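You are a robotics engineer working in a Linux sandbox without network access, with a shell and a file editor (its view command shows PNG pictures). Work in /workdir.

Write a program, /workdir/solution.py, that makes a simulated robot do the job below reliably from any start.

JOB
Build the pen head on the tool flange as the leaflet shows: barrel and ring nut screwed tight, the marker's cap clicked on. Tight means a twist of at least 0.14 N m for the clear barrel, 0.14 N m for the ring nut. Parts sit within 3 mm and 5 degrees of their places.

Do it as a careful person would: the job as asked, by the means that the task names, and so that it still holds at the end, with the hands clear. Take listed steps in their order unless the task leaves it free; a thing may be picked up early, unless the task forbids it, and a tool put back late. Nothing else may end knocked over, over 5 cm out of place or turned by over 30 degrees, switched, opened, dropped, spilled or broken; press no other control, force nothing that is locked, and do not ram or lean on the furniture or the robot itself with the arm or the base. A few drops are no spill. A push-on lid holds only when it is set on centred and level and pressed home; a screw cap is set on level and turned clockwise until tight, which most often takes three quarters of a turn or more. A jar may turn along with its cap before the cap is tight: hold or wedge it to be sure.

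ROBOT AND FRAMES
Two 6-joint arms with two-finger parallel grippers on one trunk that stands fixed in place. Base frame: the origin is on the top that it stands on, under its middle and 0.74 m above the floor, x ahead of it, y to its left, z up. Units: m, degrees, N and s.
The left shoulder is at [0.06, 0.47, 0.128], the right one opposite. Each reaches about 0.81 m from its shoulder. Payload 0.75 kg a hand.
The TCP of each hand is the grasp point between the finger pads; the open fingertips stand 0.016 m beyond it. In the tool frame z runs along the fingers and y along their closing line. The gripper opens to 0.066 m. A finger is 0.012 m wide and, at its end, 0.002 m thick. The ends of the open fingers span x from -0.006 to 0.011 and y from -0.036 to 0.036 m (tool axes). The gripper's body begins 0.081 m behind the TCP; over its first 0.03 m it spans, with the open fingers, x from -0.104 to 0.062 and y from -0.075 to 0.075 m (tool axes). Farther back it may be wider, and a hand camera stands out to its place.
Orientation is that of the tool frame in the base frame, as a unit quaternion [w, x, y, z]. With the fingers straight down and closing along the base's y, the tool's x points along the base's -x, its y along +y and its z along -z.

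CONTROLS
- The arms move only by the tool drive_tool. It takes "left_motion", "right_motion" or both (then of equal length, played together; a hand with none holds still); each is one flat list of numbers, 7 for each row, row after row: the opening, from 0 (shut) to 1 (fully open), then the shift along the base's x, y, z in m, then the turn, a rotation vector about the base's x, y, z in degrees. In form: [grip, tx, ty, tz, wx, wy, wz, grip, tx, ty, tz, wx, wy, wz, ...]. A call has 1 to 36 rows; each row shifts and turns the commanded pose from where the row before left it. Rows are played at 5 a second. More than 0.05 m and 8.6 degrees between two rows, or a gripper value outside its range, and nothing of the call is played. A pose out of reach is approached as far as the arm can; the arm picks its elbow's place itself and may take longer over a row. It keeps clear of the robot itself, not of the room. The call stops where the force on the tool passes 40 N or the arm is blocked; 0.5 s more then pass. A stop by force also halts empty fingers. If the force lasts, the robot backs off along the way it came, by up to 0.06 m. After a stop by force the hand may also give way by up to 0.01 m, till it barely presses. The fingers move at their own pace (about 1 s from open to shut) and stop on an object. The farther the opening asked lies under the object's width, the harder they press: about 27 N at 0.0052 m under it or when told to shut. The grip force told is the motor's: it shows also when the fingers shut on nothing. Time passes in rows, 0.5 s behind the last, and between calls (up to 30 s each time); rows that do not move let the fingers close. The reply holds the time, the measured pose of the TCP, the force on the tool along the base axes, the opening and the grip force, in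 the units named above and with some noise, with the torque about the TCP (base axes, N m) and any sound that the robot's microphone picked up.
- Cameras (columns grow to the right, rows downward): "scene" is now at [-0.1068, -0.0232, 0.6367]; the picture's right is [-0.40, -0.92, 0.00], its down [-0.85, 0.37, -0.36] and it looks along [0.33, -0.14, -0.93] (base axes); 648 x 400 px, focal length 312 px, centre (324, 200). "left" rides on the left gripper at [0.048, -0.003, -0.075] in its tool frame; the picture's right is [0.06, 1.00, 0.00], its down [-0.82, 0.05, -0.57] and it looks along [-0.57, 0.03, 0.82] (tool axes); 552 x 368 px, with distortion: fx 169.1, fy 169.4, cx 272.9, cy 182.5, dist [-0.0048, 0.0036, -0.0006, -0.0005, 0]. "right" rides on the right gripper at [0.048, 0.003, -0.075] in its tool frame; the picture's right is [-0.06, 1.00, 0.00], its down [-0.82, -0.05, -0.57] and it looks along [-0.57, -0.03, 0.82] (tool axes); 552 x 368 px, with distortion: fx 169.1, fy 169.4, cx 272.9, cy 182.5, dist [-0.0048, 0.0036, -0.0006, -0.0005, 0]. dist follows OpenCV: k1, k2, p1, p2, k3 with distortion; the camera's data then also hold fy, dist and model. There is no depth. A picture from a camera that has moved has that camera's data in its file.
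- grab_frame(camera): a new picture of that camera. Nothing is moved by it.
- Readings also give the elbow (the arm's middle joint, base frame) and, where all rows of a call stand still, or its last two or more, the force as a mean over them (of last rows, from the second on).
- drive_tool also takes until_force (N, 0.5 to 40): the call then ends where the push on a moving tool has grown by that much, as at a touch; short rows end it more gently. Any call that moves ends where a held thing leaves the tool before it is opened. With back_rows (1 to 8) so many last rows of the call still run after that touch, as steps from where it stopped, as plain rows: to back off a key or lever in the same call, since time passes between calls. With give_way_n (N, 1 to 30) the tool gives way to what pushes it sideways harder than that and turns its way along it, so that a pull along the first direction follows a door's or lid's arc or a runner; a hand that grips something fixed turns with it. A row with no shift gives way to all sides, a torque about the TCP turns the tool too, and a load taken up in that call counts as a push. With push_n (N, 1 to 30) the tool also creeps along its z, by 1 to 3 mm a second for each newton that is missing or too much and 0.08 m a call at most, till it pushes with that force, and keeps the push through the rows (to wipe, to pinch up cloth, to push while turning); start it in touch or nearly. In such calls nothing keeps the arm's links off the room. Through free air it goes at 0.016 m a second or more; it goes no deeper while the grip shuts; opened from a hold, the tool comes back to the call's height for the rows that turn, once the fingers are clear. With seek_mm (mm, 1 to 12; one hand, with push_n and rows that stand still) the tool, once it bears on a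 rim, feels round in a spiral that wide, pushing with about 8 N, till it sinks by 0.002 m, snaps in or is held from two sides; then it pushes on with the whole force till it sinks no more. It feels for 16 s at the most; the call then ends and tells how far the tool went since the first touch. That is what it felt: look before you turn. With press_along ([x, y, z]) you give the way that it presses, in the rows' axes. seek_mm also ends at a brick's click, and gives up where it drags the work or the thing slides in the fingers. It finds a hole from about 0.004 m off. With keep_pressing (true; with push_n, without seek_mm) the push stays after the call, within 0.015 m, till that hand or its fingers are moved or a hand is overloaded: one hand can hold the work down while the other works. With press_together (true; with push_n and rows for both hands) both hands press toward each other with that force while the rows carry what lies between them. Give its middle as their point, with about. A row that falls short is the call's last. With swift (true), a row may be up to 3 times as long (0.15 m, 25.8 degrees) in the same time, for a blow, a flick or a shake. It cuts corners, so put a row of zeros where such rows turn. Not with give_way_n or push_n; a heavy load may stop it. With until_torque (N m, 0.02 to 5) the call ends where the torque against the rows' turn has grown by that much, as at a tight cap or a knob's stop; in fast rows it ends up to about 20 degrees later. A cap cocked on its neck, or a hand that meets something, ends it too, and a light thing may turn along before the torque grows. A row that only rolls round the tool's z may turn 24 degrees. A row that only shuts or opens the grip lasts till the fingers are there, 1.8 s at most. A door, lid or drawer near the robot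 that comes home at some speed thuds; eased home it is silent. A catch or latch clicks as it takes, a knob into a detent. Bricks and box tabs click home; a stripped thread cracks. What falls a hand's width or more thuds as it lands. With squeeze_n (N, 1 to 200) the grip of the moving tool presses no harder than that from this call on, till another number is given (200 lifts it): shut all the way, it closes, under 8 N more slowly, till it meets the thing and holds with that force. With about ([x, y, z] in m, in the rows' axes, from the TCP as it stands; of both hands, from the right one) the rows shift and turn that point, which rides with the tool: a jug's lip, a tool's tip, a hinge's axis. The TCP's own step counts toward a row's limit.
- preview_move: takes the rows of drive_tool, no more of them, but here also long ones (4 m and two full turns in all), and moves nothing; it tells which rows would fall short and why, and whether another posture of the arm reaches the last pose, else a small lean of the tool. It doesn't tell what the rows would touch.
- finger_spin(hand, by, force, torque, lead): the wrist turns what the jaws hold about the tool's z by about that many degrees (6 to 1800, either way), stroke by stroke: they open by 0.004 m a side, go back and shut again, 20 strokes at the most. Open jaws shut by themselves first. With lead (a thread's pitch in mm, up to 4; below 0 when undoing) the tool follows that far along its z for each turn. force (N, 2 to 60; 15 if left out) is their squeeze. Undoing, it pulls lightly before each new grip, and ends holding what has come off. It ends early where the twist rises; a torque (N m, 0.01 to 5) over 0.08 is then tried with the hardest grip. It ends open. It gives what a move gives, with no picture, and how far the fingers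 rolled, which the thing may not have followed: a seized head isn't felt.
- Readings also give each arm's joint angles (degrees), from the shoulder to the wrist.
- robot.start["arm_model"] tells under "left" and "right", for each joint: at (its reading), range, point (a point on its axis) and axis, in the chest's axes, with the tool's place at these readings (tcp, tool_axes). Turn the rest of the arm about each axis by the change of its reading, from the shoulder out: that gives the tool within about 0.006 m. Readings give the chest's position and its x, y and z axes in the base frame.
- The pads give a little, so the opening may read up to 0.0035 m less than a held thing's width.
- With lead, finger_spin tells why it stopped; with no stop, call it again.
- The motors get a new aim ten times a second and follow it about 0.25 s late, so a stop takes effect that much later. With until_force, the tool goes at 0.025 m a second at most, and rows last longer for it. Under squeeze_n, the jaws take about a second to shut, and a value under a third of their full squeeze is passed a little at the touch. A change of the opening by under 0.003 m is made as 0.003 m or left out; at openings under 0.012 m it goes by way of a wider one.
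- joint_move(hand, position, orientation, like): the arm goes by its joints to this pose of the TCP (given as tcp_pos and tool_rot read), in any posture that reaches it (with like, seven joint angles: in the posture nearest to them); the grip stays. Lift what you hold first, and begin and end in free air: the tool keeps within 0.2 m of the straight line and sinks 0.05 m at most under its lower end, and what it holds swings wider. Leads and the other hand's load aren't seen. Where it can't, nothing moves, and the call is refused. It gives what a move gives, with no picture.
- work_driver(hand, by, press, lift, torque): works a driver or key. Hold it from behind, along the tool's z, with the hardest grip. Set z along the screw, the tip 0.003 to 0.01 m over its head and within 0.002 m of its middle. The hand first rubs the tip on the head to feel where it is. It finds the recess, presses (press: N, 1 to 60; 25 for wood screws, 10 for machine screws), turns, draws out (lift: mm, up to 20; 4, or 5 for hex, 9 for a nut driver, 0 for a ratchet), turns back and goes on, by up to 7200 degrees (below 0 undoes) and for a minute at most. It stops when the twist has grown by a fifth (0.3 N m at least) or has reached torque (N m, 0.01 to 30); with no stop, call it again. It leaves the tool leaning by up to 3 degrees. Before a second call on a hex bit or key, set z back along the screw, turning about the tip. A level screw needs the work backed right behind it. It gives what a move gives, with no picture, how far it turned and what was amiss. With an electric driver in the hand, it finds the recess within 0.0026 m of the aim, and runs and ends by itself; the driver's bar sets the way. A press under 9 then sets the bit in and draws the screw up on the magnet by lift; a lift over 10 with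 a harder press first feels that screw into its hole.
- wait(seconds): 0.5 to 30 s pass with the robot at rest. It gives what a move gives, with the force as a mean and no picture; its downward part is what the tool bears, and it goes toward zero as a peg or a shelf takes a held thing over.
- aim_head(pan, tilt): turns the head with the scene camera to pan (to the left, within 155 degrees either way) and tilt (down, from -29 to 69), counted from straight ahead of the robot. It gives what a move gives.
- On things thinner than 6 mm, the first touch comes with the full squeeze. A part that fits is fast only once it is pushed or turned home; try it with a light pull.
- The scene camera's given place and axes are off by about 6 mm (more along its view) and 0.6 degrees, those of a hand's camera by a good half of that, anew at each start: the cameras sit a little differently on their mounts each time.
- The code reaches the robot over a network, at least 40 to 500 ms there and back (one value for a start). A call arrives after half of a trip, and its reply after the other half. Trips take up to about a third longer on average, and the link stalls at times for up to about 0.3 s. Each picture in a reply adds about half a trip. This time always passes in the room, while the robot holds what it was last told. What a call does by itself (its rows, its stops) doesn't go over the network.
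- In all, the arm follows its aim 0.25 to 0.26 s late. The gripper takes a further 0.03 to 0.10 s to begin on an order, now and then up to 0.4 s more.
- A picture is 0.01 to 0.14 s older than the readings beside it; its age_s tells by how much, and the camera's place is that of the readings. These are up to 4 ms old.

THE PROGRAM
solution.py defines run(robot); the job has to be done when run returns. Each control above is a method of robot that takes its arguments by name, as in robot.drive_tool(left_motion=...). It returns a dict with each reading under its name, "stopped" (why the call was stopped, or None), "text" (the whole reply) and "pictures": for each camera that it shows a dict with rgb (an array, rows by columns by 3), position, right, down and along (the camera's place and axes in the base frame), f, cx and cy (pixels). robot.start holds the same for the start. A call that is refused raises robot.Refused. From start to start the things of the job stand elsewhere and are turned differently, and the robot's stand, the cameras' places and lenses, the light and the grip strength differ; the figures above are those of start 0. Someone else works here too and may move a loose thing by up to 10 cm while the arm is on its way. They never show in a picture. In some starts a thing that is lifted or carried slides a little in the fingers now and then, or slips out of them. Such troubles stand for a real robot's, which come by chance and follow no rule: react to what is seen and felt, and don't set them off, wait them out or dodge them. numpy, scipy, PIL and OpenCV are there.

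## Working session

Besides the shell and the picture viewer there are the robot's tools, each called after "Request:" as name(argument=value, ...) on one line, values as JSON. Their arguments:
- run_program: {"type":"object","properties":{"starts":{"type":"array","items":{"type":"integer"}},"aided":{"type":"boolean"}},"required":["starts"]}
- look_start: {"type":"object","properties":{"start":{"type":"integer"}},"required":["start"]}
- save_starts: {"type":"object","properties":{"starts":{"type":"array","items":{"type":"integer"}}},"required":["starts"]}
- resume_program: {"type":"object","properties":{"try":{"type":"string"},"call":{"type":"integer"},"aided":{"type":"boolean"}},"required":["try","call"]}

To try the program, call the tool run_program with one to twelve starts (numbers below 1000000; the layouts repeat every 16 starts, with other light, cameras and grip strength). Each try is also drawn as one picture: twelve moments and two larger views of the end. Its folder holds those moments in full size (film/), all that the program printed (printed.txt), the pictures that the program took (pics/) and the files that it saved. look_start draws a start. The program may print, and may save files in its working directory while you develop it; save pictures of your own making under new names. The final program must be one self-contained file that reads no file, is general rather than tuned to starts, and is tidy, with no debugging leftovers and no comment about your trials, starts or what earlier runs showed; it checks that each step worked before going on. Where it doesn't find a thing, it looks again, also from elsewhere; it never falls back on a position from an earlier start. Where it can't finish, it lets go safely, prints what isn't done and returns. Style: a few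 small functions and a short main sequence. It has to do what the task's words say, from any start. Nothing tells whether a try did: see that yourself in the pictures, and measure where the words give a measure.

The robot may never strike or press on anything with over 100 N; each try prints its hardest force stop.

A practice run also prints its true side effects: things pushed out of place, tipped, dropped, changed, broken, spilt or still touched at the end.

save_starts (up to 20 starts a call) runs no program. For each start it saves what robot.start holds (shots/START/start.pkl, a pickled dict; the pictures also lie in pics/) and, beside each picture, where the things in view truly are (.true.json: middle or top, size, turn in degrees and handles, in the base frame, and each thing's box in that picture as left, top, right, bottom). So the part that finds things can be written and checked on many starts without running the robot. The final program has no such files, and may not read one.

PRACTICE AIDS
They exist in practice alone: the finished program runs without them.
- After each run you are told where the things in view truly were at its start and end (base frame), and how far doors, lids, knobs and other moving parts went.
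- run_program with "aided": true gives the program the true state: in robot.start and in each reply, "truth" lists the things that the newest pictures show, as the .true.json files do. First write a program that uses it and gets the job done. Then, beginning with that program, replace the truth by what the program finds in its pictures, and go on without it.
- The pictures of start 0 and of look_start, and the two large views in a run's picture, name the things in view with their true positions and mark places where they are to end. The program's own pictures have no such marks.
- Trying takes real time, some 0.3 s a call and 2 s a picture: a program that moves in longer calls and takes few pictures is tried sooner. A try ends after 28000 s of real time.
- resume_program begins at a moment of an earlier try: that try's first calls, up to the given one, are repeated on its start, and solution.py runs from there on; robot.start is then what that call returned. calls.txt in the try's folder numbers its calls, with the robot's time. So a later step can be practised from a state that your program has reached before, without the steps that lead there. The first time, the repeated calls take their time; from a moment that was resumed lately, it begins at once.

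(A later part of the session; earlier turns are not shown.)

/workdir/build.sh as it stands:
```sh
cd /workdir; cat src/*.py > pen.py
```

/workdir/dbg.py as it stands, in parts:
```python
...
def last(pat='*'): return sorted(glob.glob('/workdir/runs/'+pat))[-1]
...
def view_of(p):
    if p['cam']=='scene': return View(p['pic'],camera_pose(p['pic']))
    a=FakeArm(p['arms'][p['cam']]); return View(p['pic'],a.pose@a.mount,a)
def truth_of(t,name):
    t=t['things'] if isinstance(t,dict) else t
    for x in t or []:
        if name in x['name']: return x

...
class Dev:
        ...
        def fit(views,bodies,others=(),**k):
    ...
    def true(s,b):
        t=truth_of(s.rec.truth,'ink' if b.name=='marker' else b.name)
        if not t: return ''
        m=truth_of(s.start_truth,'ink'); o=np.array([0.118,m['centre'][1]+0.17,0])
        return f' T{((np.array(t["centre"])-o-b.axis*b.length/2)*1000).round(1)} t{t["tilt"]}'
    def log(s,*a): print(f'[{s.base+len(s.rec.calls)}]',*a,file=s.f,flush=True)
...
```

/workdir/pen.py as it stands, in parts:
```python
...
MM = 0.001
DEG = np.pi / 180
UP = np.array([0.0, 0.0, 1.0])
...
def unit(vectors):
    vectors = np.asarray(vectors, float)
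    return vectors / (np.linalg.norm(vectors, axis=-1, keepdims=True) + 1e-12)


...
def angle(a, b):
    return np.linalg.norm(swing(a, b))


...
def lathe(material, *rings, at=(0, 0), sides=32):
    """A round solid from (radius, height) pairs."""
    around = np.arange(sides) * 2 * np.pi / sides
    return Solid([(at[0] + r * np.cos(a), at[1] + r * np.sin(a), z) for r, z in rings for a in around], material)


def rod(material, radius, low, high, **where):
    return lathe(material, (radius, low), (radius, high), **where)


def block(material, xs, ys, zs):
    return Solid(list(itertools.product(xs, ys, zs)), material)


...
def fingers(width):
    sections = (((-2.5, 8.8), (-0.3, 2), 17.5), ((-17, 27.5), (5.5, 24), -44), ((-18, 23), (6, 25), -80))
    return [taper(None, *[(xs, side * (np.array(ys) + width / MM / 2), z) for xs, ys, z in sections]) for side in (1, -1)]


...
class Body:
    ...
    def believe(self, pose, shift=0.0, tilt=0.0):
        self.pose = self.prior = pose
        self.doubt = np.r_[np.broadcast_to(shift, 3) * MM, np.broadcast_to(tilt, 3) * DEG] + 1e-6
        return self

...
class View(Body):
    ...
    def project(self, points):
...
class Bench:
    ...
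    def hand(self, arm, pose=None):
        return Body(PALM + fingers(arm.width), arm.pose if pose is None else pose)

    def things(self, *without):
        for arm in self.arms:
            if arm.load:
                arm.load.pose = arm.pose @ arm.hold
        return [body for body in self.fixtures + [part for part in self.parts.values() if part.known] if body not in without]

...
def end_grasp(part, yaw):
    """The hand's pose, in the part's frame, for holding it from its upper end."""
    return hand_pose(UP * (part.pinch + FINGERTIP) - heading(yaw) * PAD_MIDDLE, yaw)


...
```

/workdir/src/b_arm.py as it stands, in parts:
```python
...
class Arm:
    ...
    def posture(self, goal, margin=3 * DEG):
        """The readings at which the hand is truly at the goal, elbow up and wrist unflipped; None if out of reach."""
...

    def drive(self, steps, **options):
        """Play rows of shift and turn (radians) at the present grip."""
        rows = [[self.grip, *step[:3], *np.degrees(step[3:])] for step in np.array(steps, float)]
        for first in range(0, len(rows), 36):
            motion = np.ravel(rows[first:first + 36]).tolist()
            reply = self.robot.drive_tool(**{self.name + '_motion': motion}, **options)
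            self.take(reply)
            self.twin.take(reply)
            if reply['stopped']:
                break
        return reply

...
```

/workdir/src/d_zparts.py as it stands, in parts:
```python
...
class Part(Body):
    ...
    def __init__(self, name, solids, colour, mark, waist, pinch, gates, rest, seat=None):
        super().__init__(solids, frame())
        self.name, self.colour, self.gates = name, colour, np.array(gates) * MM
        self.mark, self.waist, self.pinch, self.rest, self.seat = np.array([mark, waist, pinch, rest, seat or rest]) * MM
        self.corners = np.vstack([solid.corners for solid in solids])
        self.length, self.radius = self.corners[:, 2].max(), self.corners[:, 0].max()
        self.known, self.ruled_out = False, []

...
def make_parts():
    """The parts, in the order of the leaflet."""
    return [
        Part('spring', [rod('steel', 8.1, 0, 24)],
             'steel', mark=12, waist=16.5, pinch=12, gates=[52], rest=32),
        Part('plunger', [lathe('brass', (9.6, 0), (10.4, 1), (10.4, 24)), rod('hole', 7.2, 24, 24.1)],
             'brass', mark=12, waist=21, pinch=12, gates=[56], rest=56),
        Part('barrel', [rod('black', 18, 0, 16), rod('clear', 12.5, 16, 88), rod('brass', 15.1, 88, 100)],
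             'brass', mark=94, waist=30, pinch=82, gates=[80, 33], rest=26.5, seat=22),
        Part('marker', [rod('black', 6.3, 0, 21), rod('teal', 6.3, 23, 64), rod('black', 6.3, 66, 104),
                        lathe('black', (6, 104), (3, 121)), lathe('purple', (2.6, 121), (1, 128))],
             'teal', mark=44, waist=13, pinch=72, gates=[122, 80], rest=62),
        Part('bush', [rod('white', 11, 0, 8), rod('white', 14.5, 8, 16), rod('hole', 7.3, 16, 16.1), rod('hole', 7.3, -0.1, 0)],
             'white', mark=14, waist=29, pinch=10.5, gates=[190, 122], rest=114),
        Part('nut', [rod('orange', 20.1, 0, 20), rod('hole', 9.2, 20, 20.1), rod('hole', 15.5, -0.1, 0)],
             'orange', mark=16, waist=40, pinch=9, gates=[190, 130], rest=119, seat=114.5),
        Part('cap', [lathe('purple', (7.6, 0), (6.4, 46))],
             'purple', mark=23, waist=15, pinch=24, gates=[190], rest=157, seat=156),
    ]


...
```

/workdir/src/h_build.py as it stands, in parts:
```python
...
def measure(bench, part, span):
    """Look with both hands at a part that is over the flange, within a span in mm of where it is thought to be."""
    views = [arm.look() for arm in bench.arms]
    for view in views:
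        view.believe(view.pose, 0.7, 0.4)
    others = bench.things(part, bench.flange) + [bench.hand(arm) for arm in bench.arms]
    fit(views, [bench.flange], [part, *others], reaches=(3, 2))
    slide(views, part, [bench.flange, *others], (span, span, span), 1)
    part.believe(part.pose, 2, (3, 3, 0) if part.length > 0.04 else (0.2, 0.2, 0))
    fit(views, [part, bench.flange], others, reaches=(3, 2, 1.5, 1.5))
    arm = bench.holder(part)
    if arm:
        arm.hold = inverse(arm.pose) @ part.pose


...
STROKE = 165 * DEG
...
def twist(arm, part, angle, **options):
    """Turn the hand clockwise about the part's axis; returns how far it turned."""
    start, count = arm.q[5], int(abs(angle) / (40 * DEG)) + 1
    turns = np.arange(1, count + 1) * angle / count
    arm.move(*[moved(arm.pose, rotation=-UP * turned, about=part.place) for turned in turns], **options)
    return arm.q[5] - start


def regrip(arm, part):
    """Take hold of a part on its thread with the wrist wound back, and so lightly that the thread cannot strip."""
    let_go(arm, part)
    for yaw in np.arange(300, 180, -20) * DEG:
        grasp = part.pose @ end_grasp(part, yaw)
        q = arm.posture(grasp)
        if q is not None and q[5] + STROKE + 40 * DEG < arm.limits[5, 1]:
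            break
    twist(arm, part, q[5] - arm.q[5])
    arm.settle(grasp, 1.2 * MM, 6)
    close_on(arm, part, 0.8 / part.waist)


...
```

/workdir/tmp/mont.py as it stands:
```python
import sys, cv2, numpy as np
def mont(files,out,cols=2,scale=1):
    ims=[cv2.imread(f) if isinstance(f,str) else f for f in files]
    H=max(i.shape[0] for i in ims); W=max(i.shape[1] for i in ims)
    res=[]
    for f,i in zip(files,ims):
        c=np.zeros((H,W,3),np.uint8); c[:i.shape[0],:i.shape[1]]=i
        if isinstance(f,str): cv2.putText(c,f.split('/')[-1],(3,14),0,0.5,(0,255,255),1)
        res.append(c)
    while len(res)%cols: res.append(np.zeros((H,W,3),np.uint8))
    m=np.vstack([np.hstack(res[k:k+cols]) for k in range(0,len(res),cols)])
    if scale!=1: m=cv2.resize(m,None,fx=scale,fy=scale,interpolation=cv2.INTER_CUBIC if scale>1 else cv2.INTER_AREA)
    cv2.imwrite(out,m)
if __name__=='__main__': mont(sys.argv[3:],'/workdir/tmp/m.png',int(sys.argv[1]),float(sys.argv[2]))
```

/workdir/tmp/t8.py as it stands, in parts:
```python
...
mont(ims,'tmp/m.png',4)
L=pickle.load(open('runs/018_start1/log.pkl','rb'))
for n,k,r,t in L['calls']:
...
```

View /workdir/tmp/m.png

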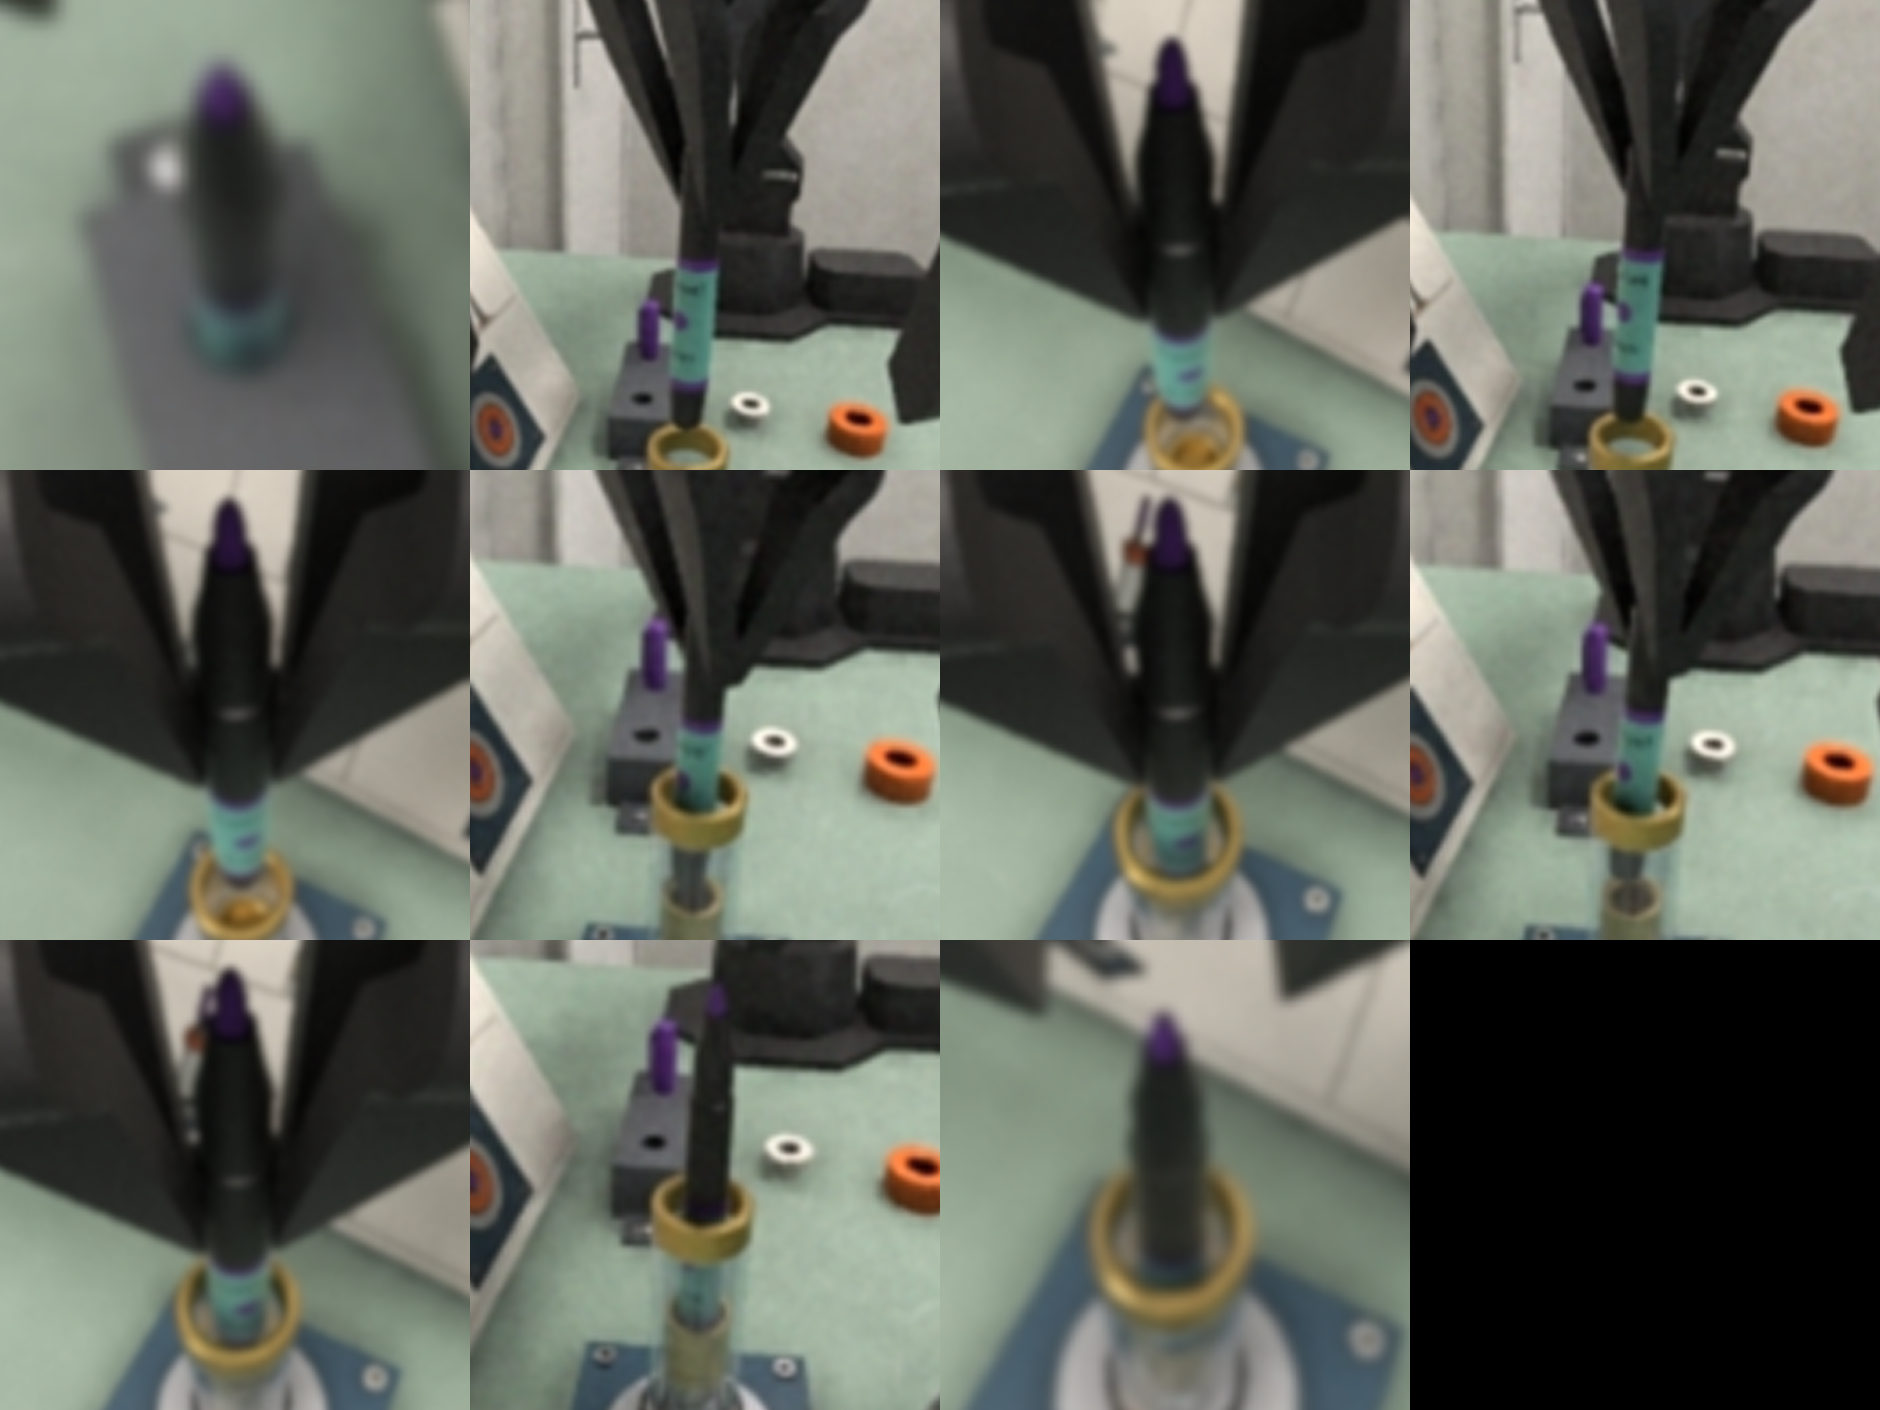

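View /workdir/tmp/m2.png

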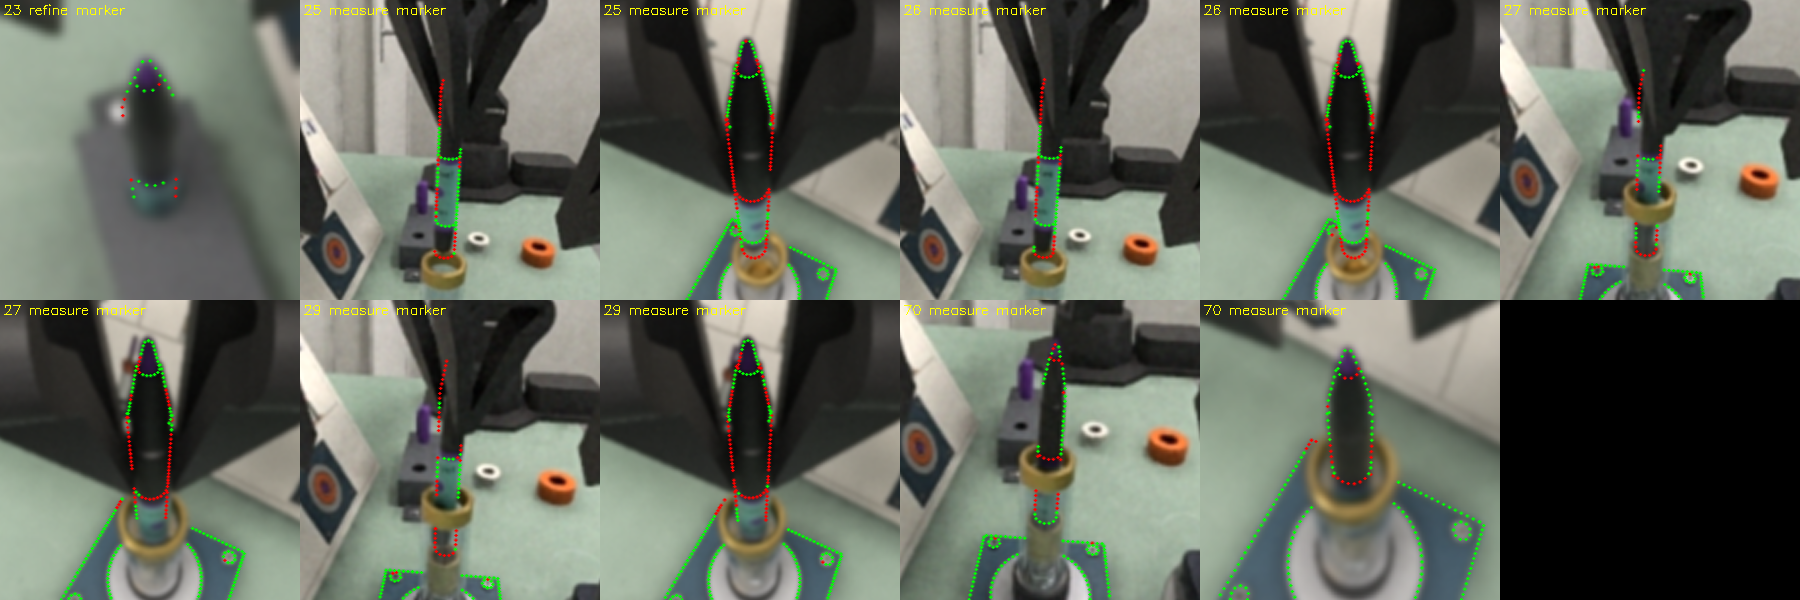

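```bash
cd /workdir && cat > tmp/rect.py <<'EOF'
import sys; sys.path.insert(0,'/workdir')
from dbg import *
# rect.py RUN part fitnums : pictures rectified into the plane through the true axis
L=pickle.load(open(last(sys.argv[1])+'/log.pkl','rb')); name=sys.argv[2]; S=int(os.environ.get('S',7)); W=int(os.environ.get('W',16))
m=truth_of(L['start_truth'],'ink'); o=np.array([0.118,m['centre'][1]+0.17,0]); ims=[]
for s in L['snaps']:
    if str(s['fit']) in sys.argv[3:]:
        b,args=pickle.loads(s['state']); part=b.parts[name]; b.things()
        views=[view_of(L['pics'][s['pic']+k]).believe(view_of(L['pics'][s['pic']+k]).pose,0.7,0.4) for k in range(2)]
        fit(views,[b.flange],b.things(b.flange)+[b.hand(a) for a in b.arms],reaches=(3,2,1.5))
        t=truth_of(L['pics'][s['pic']]['truth'],'ink' if name=='marker' else name) or truth_of(L['pics'][s['pic']+1]['truth'],'ink' if name=='marker' else name)
        foot=np.array(t['centre'])-o+b.flange.place-UP*t['size'][2]/2
        for v in views:
            d=unit((v.place-foot)*[1,1,0]); e=np.cross(UP,d)
            hs=np.arange(t['size'][2]*1000+8,-8,-1/S); us=np.arange(-W,W,1/S)
            G=foot+hs[:,None,None]*MM*UP+us[None,:,None]*MM*e
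            im=cv2.remap(v.image,*np.moveaxis(v.project(G).astype(np.float32),-1,0),cv2.INTER_CUBIC); im=(255*(im.clip(0,255)/255)**0.7).astype(np.uint8)[:,:,::-1].copy()
            for h in range(0,int(hs[0]),10):
                y=int((hs[0]-h)*S); cv2.line(im,(0,y),(W*S//2,y),(0,0,255),1); cv2.line(im,(W*S*3//2,y),(W*S*2,y),(0,0,255),1); cv2.putText(im,str(h),(0,y-2),0,0.4,(0,255,255),1)
            dd=v.place-foot; cv2.putText(im,f'{np.hypot(*dd[:2])*1000:.0f} {dd[2]*1000:.0f}',(40,14),0,0.5,(0,255,255),1)
            ims.append(im)
mont(ims,'tmp/m.png',len(ims))
EOF
python3 tmp/rect.py 019_start2 marker 25 26 27 70
```

```text
(no output)
```

View /workdir/tmp/m.png

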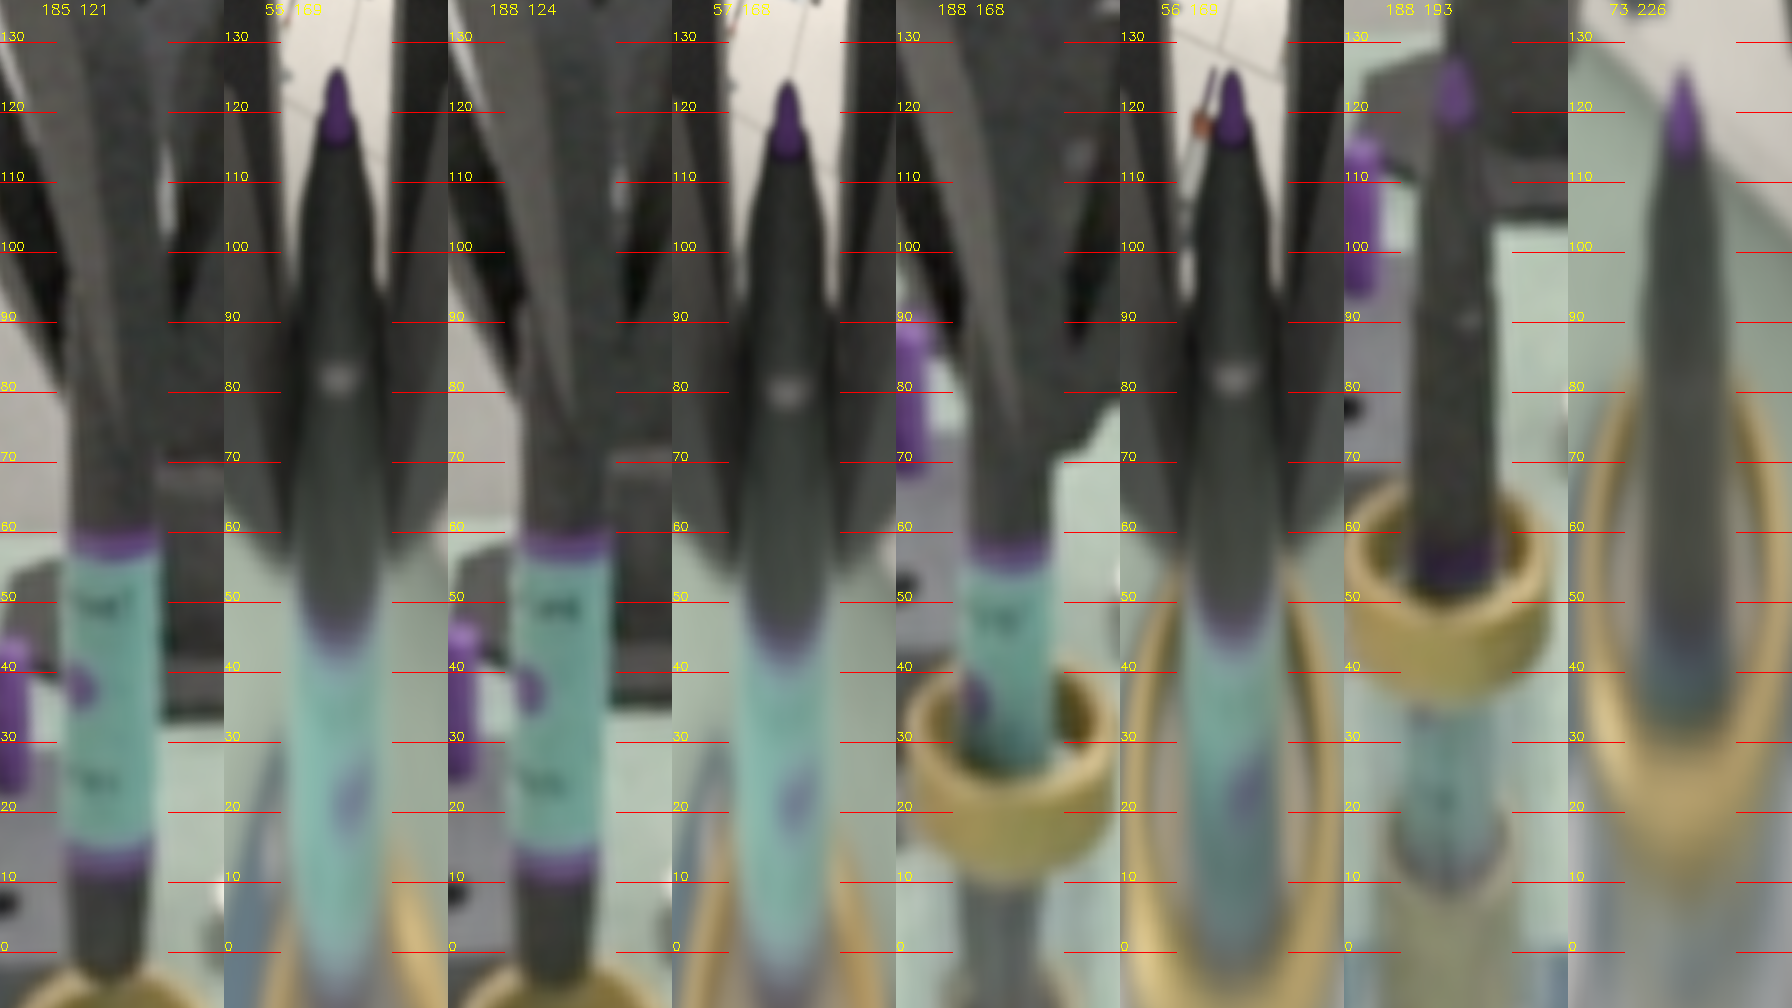

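```bash
cd /workdir && S=12 W=14 python3 tmp/rect.py 019_start2 cap 85 88 && cp tmp/m.png tmp/a.png && S=8 W=22 python3 tmp/rect.py 019_start2 barrel 18 22 && python3 - <<'EOF'
import cv2,numpy as np
a,b=cv2.imread('/workdir/tmp/a.png'),cv2.imread('/workdir/tmp/m.png')
W=max(a.shape[1],b.shape[1]); p=lambda i:np.pad(i,((0,0),(0,W-i.shape[1]),(0,0)))
cv2.imwrite('/workdir/tmp/m.png',np.vstack([p(a),p(b)]))
EOF
```

```text
(no output)
```

View /workdir/tmp/m.png

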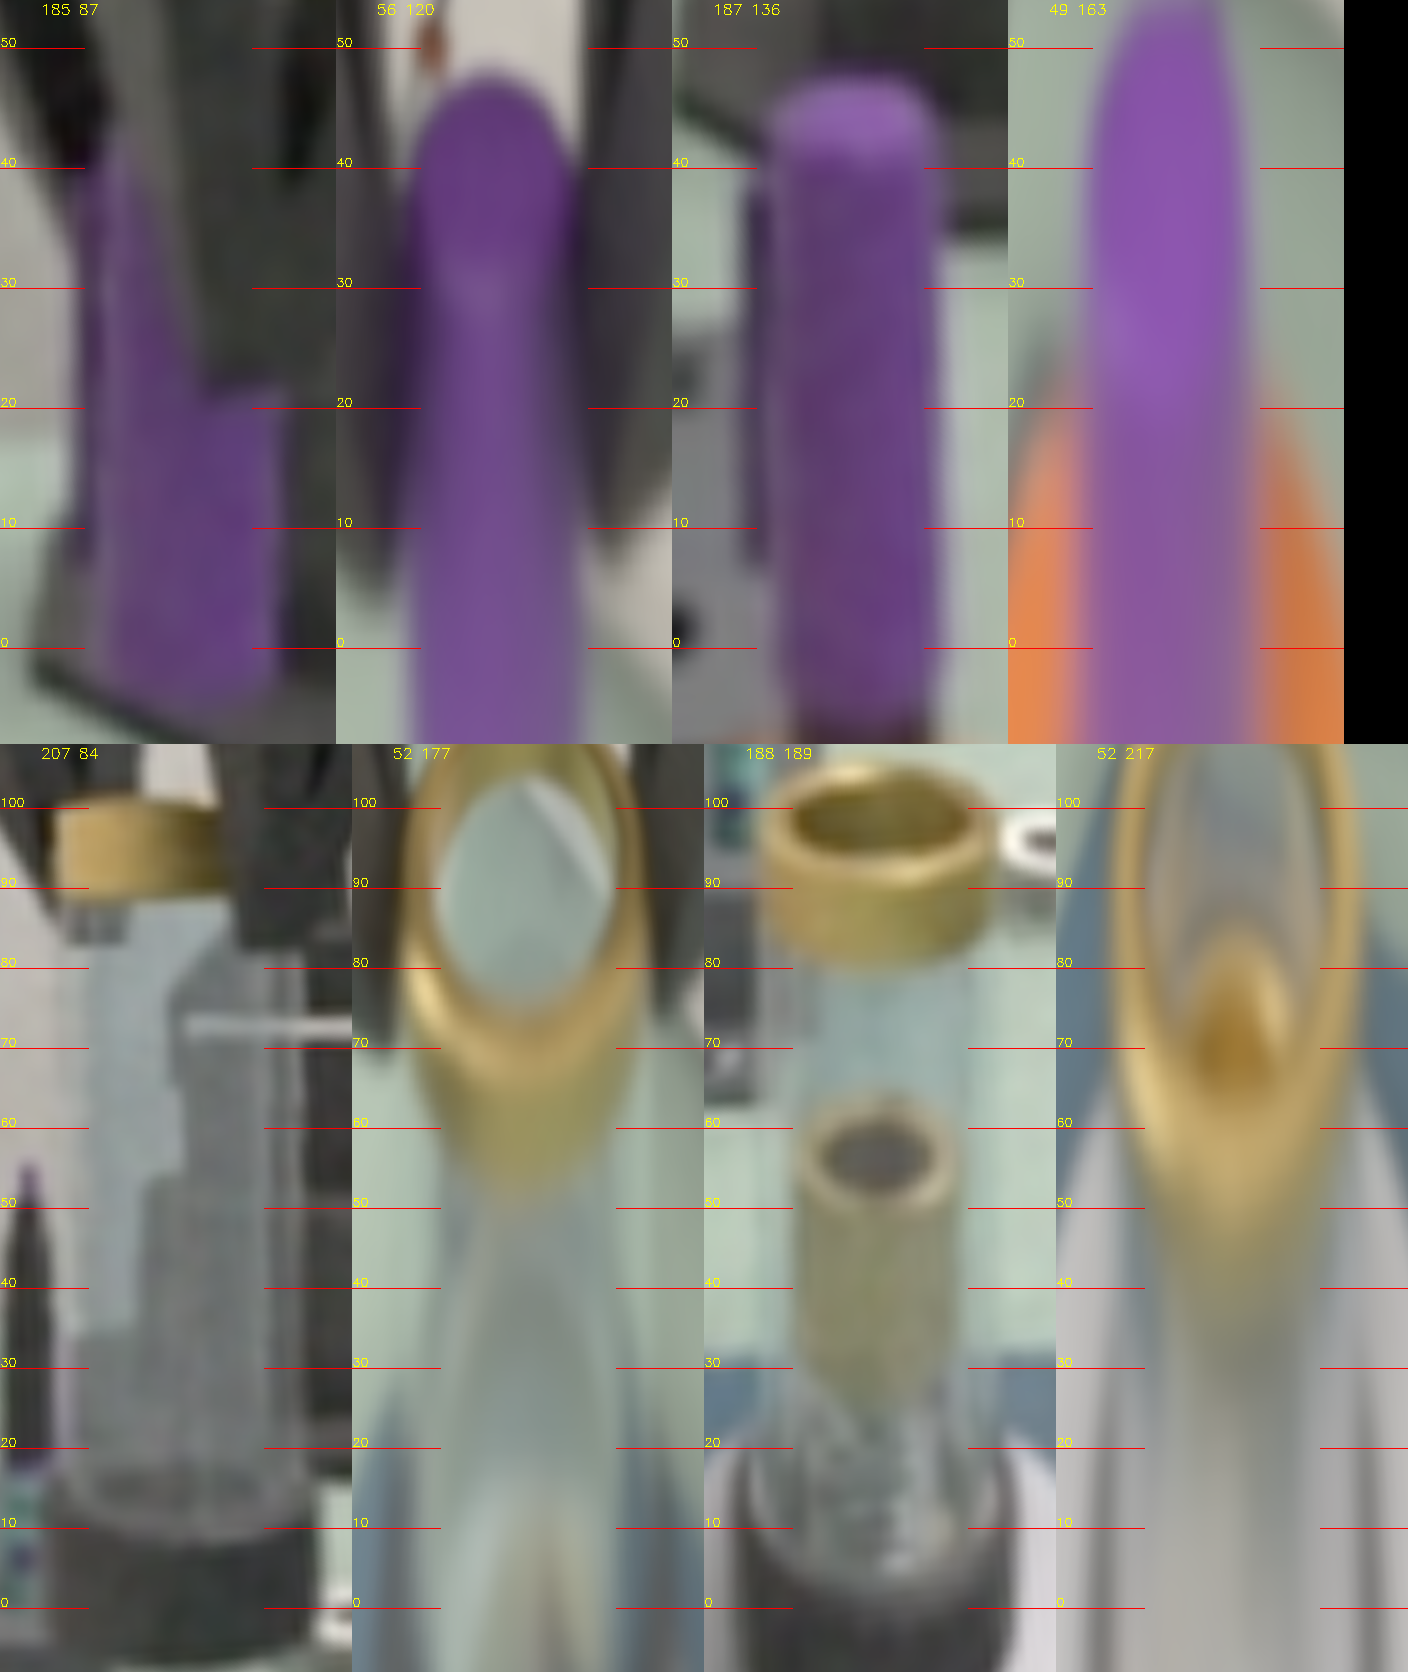

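```bash
cd /workdir && python3 - <<'EOF'
def sub(path,a,b):
    s=open(path).read(); assert a in s,(path,a); open(path,'w').write(s.replace(a,b,1))
sub('src/d_zparts.py','''[rod('black', 6.3, 0, 21), rod('teal', 6.3, 23, 64), rod('black', 6.3, 66, 104),
                        lathe('black', (6, 104), (3, 121)), lathe('purple', (2.6, 121), (1, 128))],
             'teal', mark=44,''','''[lathe('black', (5, 0), (6.2, 15.4)), rod(None, 6.3, 15.4, 19.6), rod('teal', 6.3, 19.6, 58.7),
                        rod(None, 6.3, 58.7, 62.6), lathe('black', (6.3, 62.6), (6.3, 90), (5.4, 105), (2.8, 119.5)),
                        lathe('purple', (2.3, 119.5), (1.8, 124), (0.7, 128))],
             'teal', mark=39,''')
sub('src/d_zparts.py',"[lathe('purple', (7.6, 0), (6.4, 46))]","[lathe('purple', (7.4, 0), (7, 43), (5.8, 46)), block('purple', (6, 9.4), (-2, 2), (7, 42))]")
sub('src/d_zparts.py',"self.corners[:, 0].max()","self.corners[:, 1].max()")
sub('src/d_zparts.py',"rod('clear', 12.5, 16, 88), rod('brass', 15.1, 88, 100)","rod('clear', 12.5, 16, 88), rod('brass', 15, 88, 100)")
sub('src/b_arm.py','''    def drive(self, steps''','''    def roll(self, q):
        """How far the last joint is turned clockwise, seen from behind the fingers."""
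        return q[5] * np.sign(self.axes[5] @ self.tool[:3, 2])

    def drive(self, steps''')
sub('src/h_build.py','''    start, count = arm.q[5], int(abs(angle) / (40 * DEG)) + 1''','''    start, count = arm.roll(arm.q), int(abs(angle) / (40 * DEG)) + 1''')
sub('src/h_build.py','''    return arm.q[5] - start
''','''    return arm.roll(arm.q) - start
''')
sub('src/h_build.py','''    for yaw in np.arange(300, 180, -20) * DEG:
        grasp = part.pose @ end_grasp(part, yaw)
        q = arm.posture(grasp)
        if q is not None and q[5] + STROKE + 40 * DEG < arm.limits[5, 1]:
            break
    twist(arm, part, q[5] - arm.q[5])
''','''    grasp = part.pose @ end_grasp(part, (275 - 25 * arm.side) * DEG)
    twist(arm, part, arm.roll(arm.posture(grasp)) - arm.roll(arm.q))
''')
sub('src/h_build.py','''    part.believe(part.pose, 2, (3, 3, 0) if part.length > 0.04 else (0.2, 0.2, 0))
    fit(views, [part, bench.flange], others, reaches=(3, 2, 1.5, 1.5))
''','''    fit(views, [part.believe(part.pose, 2), bench.flange], others, reaches=(3, 2, 1.5, 1.5))
    straight, support = part.pose, part.support
    fit(views, [part.believe(part.pose, 2, (5, 5, 0)), bench.flange], others, reaches=(4, 3, 2, 1.5, 1.5))
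    if angle(part.axis, straight[:3, 2]) * part.length < 2 * MM or part.support < support + 0.05:
        part.pose, part.support = straight, support
''')
EOF
sh build.sh
```

```text
(no output)
```

Request:
run_program(starts=[0,1,3,4,5,6,7,8,9,10], aided=true)

```text
start 0: the program ran to its end; ended at 1087 s after 721 calls; force stops 0; side effects: none; picture: runs/020_start0/film.png
truly, at the start (base frame, m): long spring middle [0.098, 0.143, 0.012], turned 157.0 degrees; brass plunger middle [-0.004, 0.174, 0.012], turned -79.0 degrees; purple ink marker middle [0.147, -0.2, 0.068], turned -90.0 degrees; guide bush middle [0.03, -0.221, 0.008], turned 104.0 degrees; clear barrel middle [0.185, -0.08, 0.017], turned -49.0 degrees; ring nut middle [0.013, -0.129, 0.01], turned 75.0 degrees; purple marker cap middle [0.148, -0.26, 0.057], turned -90.0 degrees
truly, at the end (base frame, m): long spring middle [0.117, -0.03, 0.044], turned 134.0 degrees; brass plunger middle [0.117, -0.029, 0.068], turned 107.0 degrees; purple ink marker middle [0.117, -0.03, 0.126], turned -118.0 degrees; clear barrel middle [0.117, -0.03, 0.072], turned -179.0 degrees; ring nut middle [0.117, -0.03, 0.125], turned -11.0 degrees; purple marker cap middle [0.118, -0.03, 0.179], turned -90.0 degrees; leaflet middle [0.342, -0.027, 0.133], turned -91.0 degrees; light switch rocker middle [0.435, -0.63, 0.403], turned to 7.0 degrees (shut -7.0, open 7.0)
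truly, parts that move: light switch rocker turns from -7 (shut) to 7 (open) degrees: 7 at the start, 7 to 7 on the way, 7 at the end
The pen head is built.

start 1: the program ran to its end; ended at 971 s after 672 calls; force stops 0; side effects: none; picture: runs/020_start1/film.png
truly, at the start (base frame, m): long spring middle [0.079, -0.071, 0.012], turned -80.0 degrees; brass plunger middle [0.139, 0.134, 0.012], turned 120.0 degrees; purple ink marker middle [0.147, -0.15, 0.068], turned -90.0 degrees; guide bush middle [0.005, -0.121, 0.008], turned 152.0 degrees; clear barrel middle [0.18, -0.063, 0.017], turned 93.0 degrees; ring nut middle [0.181, -0.323, 0.01], turned 21.0 degrees; purple marker cap middle [0.148, -0.21, 0.057], turned -90.0 degrees
truly, at the end (base frame, m): long spring middle [0.116, 0.02, 0.044], turned -152.0 degrees; brass plunger middle [0.117, 0.021, 0.068], turned 162.0 degrees; purple ink marker middle [0.118, 0.021, 0.126], turned -137.0 degrees; guide bush middle [-0.06, -0.163, 0.008], turned 155.0 degrees; clear barrel middle [0.117, 0.02, 0.072], turned -106.0 degrees; ring nut middle [0.181, -0.323, 0.01], turned 21.0 degrees; purple marker cap middle [0.148, -0.21, 0.057], turned -90.0 degrees; leaflet middle [0.345, 0.057, 0.133], turned -91.0 degrees
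truly, parts that move: light switch rocker turns from -7 (shut) to 7 (open) degrees: 7 at the start, 7 to 7 on the way, 7 at the end
marker: the marker does not go in
bush: the bush is not where it was seen
bush: the bush is not where it was seen
bush: the bush is not where it was seen
bush: the bush is not where it was seen
bush: the bush is not where it was seen
Stopped: the bush could not be fitted. Not fitted: bush, nut, cap

start 3: the program ran to its end; ended at 1188 s after 899 calls; force stops 0; side effects: none; picture: runs/020_start3/film.png
truly, at the start (base frame, m): long spring middle [0.165, 0.144, 0.012], turned -50.0 degrees; brass plunger middle [0.074, 0.177, 0.012], turned -16.0 degrees; purple ink marker middle [0.147, -0.2, 0.068], turned -90.0 degrees; guide bush middle [0.16, -0.13, 0.008], turned -134.0 degrees; clear barrel middle [0.057, -0.162, 0.017], turned -147.0 degrees; ring nut middle [-0.033, -0.19, 0.01], turned 11.0 degrees; purple marker cap middle [0.148, -0.26, 0.057], turned -90.0 degrees; leaflet middle [0.338, -0.03, 0.133], turned -90.0 degrees
truly, at the end (base frame, m): long spring middle [0.117, -0.029, 0.044], turned -44.0 degrees; brass plunger middle [0.118, -0.03, 0.068], turned -22.0 degrees; purple ink marker middle [0.117, -0.03, 0.126], turned -137.0 degrees; clear barrel middle [0.117, -0.03, 0.072], turned -91.0 degrees; ring nut middle [0.117, -0.03, 0.125], turned 136.0 degrees; purple marker cap middle [0.119, -0.031, 0.179], turned -91.0 degrees; leaflet middle [0.338, -0.03, 0.133], turned -90.0 degrees; light switch rocker middle [0.435, -0.63, 0.403], turned to 7.0 degrees (shut -7.0, open 7.0)
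truly, parts that move: light switch rocker turns from -7 (shut) to 7 (open) degrees: 7 at the start, 7 to 7 on the way, 7 at the end
spring: the spring does not go in
barrel: the barrel is not where it was seen
The pen head is built.

start 4: the program ran to its end; ended at 1274 s after 742 calls; force stops 0; side effects: none; picture: runs/020_start4/film.png
truly, at the start (base frame, m): long spring middle [0.086, -0.136, 0.012], turned 104.0 degrees; brass plunger middle [0.139, 0.176, 0.012], turned 139.0 degrees; purple ink marker middle [0.147, -0.2, 0.068], turned -90.0 degrees; guide bush middle [0.062, -0.274, 0.008], turned -143.0 degrees; clear barrel middle [0.046, 0.136, 0.017], turned -32.0 degrees; ring nut middle [0.064, -0.189, 0.01], turned 105.0 degrees; purple marker cap middle [0.148, -0.26, 0.057], turned -90.0 degrees; leaflet middle [0.293, 0.011, 0.133], turned -85.0 degrees
truly, at the end (base frame, m): long spring middle [0.117, -0.03, 0.044], turned 22.0 degrees; brass plunger middle [0.117, -0.029, 0.068], turned -113.0 degrees; purple ink marker middle [0.117, -0.03, 0.126], turned -140.0 degrees; clear barrel middle [0.117, -0.03, 0.072], turned 64.0 degrees; ring nut middle [0.117, -0.03, 0.125], turned -76.0 degrees; purple marker cap middle [0.118, -0.03, 0.179], turned -90.0 degrees; leaflet middle [0.293, 0.011, 0.133], turned -85.0 degrees; light switch rocker middle [0.435, -0.63, 0.403], turned to 7.0 degrees (shut -7.0, open 7.0)
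truly, parts that move: light switch rocker turns from -7 (shut) to 7 (open) degrees: 7 at the start, 7 to 7 on the way, 7 at the end
plunger: the plunger slipped out of the fingers
The pen head is built.

start 5: the program ran to its end; ended at 941 s after 628 calls; force stops 0; side effects: none; picture: runs/020_start5/film.png
truly, at the start (base frame, m): long spring middle [0.192, 0.109, 0.012], turned -17.0 degrees; brass plunger middle [0.039, 0.226, 0.012], turned 16.0 degrees; purple ink marker middle [0.147, -0.2, 0.068], turned -90.0 degrees; guide bush middle [0.198, -0.008, 0.008], turned -20.0 degrees; clear barrel middle [0.168, -0.094, 0.017], turned 17.0 degrees; ring nut middle [0.035, -0.188, 0.01], turned -69.0 degrees; purple marker cap middle [0.148, -0.26, 0.057], turned -90.0 degrees; leaflet middle [0.336, -0.04, 0.133], turned -91.0 degrees
truly, at the end (base frame, m): long spring middle [0.116, -0.03, 0.044], turned 28.0 degrees; brass plunger middle [0.117, -0.029, 0.068], turned 71.0 degrees; purple ink marker middle [0.117, -0.03, 0.126], turned -137.0 degrees; clear barrel middle [0.117, -0.03, 0.072], turned 0.0 degrees; ring nut middle [0.117, -0.03, 0.125], turned 72.0 degrees; purple marker cap middle [0.118, -0.03, 0.179], turned -90.0 degrees; leaflet middle [0.336, -0.04, 0.133], turned -91.0 degrees; light switch rocker middle [0.435, -0.63, 0.403], turned to 7.0 degrees (shut -7.0, open 7.0)
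truly, parts that move: light switch rocker turns from -7 (shut) to 7 (open) degrees: 7 at the start, 7 to 7 on the way, 7 at the end
The pen head is built.

start 6: the program ran to its end; ended at 960 s after 712 calls; force stops 0; side effects: none; picture: runs/020_start6/film.png
truly, at the start (base frame, m): long spring middle [0.054, 0.278, 0.012], turned 118.0 degrees; brass plunger middle [-0.056, 0.161, 0.012], turned 116.0 degrees; purple ink marker middle [0.147, -0.15, 0.068], turned -90.0 degrees; guide bush middle [0.013, -0.188, 0.008], turned -97.0 degrees; clear barrel middle [0.105, 0.093, 0.017], turned -8.0 degrees; ring nut middle [-0.014, -0.103, 0.01], turned -130.0 degrees; purple marker cap middle [0.148, -0.21, 0.057], turned -90.0 degrees; leaflet middle [0.312, -0.102, 0.133], turned -91.0 degrees
truly, at the end (base frame, m): long spring middle [0.117, 0.02, 0.044], turned -175.0 degrees; brass plunger middle [0.117, 0.019, 0.068], turned -154.0 degrees; purple ink marker middle [0.117, 0.02, 0.126], turned -137.0 degrees; clear barrel middle [0.117, 0.02, 0.072], turned 75.0 degrees; ring nut middle [0.117, 0.02, 0.125], turned -67.0 degrees; purple marker cap middle [0.118, 0.02, 0.179], turned -90.0 degrees; leaflet middle [0.312, -0.102, 0.133], turned -91.0 degrees; light switch rocker middle [0.435, -0.58, 0.403], turned to 7.0 degrees (shut -7.0, open 7.0)
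truly, parts that move: light switch rocker turns from -7 (shut) to 7 (open) degrees: 7 at the start, 7 to 7 on the way, 7 at the end
The pen head is built.

start 7: the program ran to its end; ended at 982 s after 625 calls; force stops 0; side effects: none; picture: runs/020_start7/film.png
truly, at the start (base frame, m): long spring middle [0.19, -0.111, 0.012], turned 101.0 degrees; brass plunger middle [-0.045, -0.203, 0.012], turned -53.0 degrees; purple ink marker middle [0.147, -0.2, 0.068], turned -90.0 degrees; guide bush middle [0.164, 0.051, 0.008], turned 138.0 degrees; clear barrel middle [0.036, 0.162, 0.017], turned -52.0 degrees; ring nut middle [0.003, -0.125, 0.01], turned 60.0 degrees; purple marker cap middle [0.148, -0.26, 0.057], turned -90.0 degrees; leaflet middle [0.323, -0.016, 0.133], turned -90.0 degrees
truly, at the end (base frame, m): long spring middle [0.117, -0.03, 0.044], turned 39.0 degrees; brass plunger middle [0.116, -0.029, 0.068], turned -128.0 degrees; purple ink marker middle [0.116, -0.03, 0.126], turned -138.0 degrees; clear barrel middle [0.117, -0.03, 0.072], turned -6.0 degrees; ring nut middle [0.117, -0.03, 0.125], turned 46.0 degrees; purple marker cap middle [0.118, -0.03, 0.179], turned -90.0 degrees; leaflet middle [0.323, -0.016, 0.133], turned -90.0 degrees; light switch rocker middle [0.435, -0.63, 0.403], turned to 7.0 degrees (shut -7.0, open 7.0)
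truly, parts that move: light switch rocker turns from -7 (shut) to 7 (open) degrees: 7 at the start, 7 to 7 on the way, 7 at the end
The pen head is built.

start 8: the program ran to its end; ended at 948 s after 681 calls; force stops 0; side effects: none; picture: runs/020_start8/film.png
truly, at the start (base frame, m): long spring middle [0.077, -0.105, 0.012], turned 62.0 degrees; brass plunger middle [-0.033, 0.165, 0.012], turned 55.0 degrees; purple ink marker middle [0.147, -0.15, 0.068], turned -90.0 degrees; guide bush middle [0.189, -0.186, 0.008], turned -14.0 degrees; clear barrel middle [0.19, 0.008, 0.017], turned -97.0 degrees; ring nut middle [0.185, 0.135, 0.01], turned 21.0 degrees; purple marker cap middle [0.148, -0.21, 0.057], turned -90.0 degrees; leaflet middle [0.344, 0.049, 0.133], turned -92.0 degrees
truly, at the end (base frame, m): long spring middle [0.118, 0.02, 0.044], turned 133.0 degrees; brass plunger middle [0.117, 0.021, 0.068], turned 146.0 degrees; purple ink marker middle [0.117, 0.02, 0.126], turned -134.0 degrees; guide bush middle [0.117, 0.02, 0.122], turned -164.0 degrees; clear barrel middle [0.117, 0.02, 0.072], turned 65.0 degrees; ring nut middle [0.117, 0.02, 0.125], turned 66.0 degrees; purple marker cap middle [0.118, 0.02, 0.179], turned -90.0 degrees; leaflet middle [0.344, 0.049, 0.133], turned -92.0 degrees; light switch rocker middle [0.435, -0.58, 0.403], turned to 7.0 degrees (shut -7.0, open 7.0)
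truly, parts that move: light switch rocker turns from -7 (shut) to 7 (open) degrees: 7 at the start, 7 to 7 on the way, 7 at the end
The pen head is built.

start 9: the program ran to its end; ended at 815 s after 642 calls; force stops 0; side effects: none; picture: runs/020_start9/film.png
truly, at the start (base frame, m): long spring middle [0.135, 0.184, 0.012], turned -130.0 degrees; brass plunger middle [0.088, 0.107, 0.012], turned 111.0 degrees; purple ink marker middle [0.147, -0.2, 0.068], turned -90.0 degrees; guide bush middle [0.158, 0.081, 0.008], turned 36.0 degrees; clear barrel middle [0.088, -0.15, 0.017], turned -65.0 degrees; ring nut middle [0.108, -0.358, 0.01], turned 6.0 degrees; purple marker cap middle [0.148, -0.26, 0.057], turned -90.0 degrees; leaflet middle [0.348, -0.01, 0.133], turned -89.0 degrees
truly, at the end (base frame, m): purple ink marker middle [0.117, -0.03, 0.126], turned -135.0 degrees; guide bush middle [0.117, -0.03, 0.122], turned 66.0 degrees; clear barrel middle [0.117, -0.03, 0.072], turned -93.0 degrees; ring nut middle [0.108, -0.358, 0.01], turned 6.0 degrees; purple marker cap middle [0.148, -0.26, 0.057], turned -90.0 degrees; leaflet middle [0.348, -0.01, 0.133], turned -89.0 degrees
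truly, parts that move: light switch rocker turns from -7 (shut) to 7 (open) degrees: 7 at the start, 7 to 7 on the way, 7 at the end
nut: the fingers were stopped above the nut
nut: the fingers were stopped above the nut
nut: the fingers were stopped above the nut
nut: the fingers were stopped above the nut
nut: the fingers were stopped above the nut
Stopped: the nut could not be fitted. Not fitted: nut, cap

start 10: the program ran to its end; ended at 1051 s after 677 calls; force stops 0; side effects: none; picture: runs/020_start10/film.png
truly, at the start (base frame, m): long spring middle [0.033, 0.201, 0.012], turned -143.0 degrees; brass plunger middle [0.081, -0.203, 0.012], turned 161.0 degrees; purple ink marker middle [0.147, -0.2, 0.068], turned -90.0 degrees; guide bush middle [0.205, 0.042, 0.008], turned -88.0 degrees; clear barrel middle [0.105, 0.096, 0.017], turned -65.0 degrees; ring nut middle [0.205, -0.326, 0.01], turned -41.0 degrees; purple marker cap middle [0.148, -0.26, 0.057], turned -90.0 degrees; leaflet middle [0.345, -0.027, 0.133], turned -91.0 degrees
truly, at the end (base frame, m): long spring middle [0.084, 0.044, 0.012], turned 145.0 degrees; brass plunger middle [0.117, -0.031, 0.06], turned 38.0 degrees; purple ink marker middle [0.117, -0.031, 0.118], turned -126.0 degrees; clear barrel middle [0.117, -0.03, 0.072], turned 62.0 degrees; ring nut middle [0.117, -0.03, 0.125], turned -13.0 degrees; purple marker cap middle [0.118, -0.031, 0.171], turned -90.0 degrees; leaflet middle [0.345, -0.027, 0.133], turned -91.0 degrees; light switch rocker middle [0.435, -0.63, 0.403], turned to 7.0 degrees (shut -7.0, open 7.0)
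truly, parts that move: light switch rocker turns from -7 (shut) to 7 (open) degrees: 7 at the start, 7 to 7 on the way, 7 at the end
The pen head is built.
```

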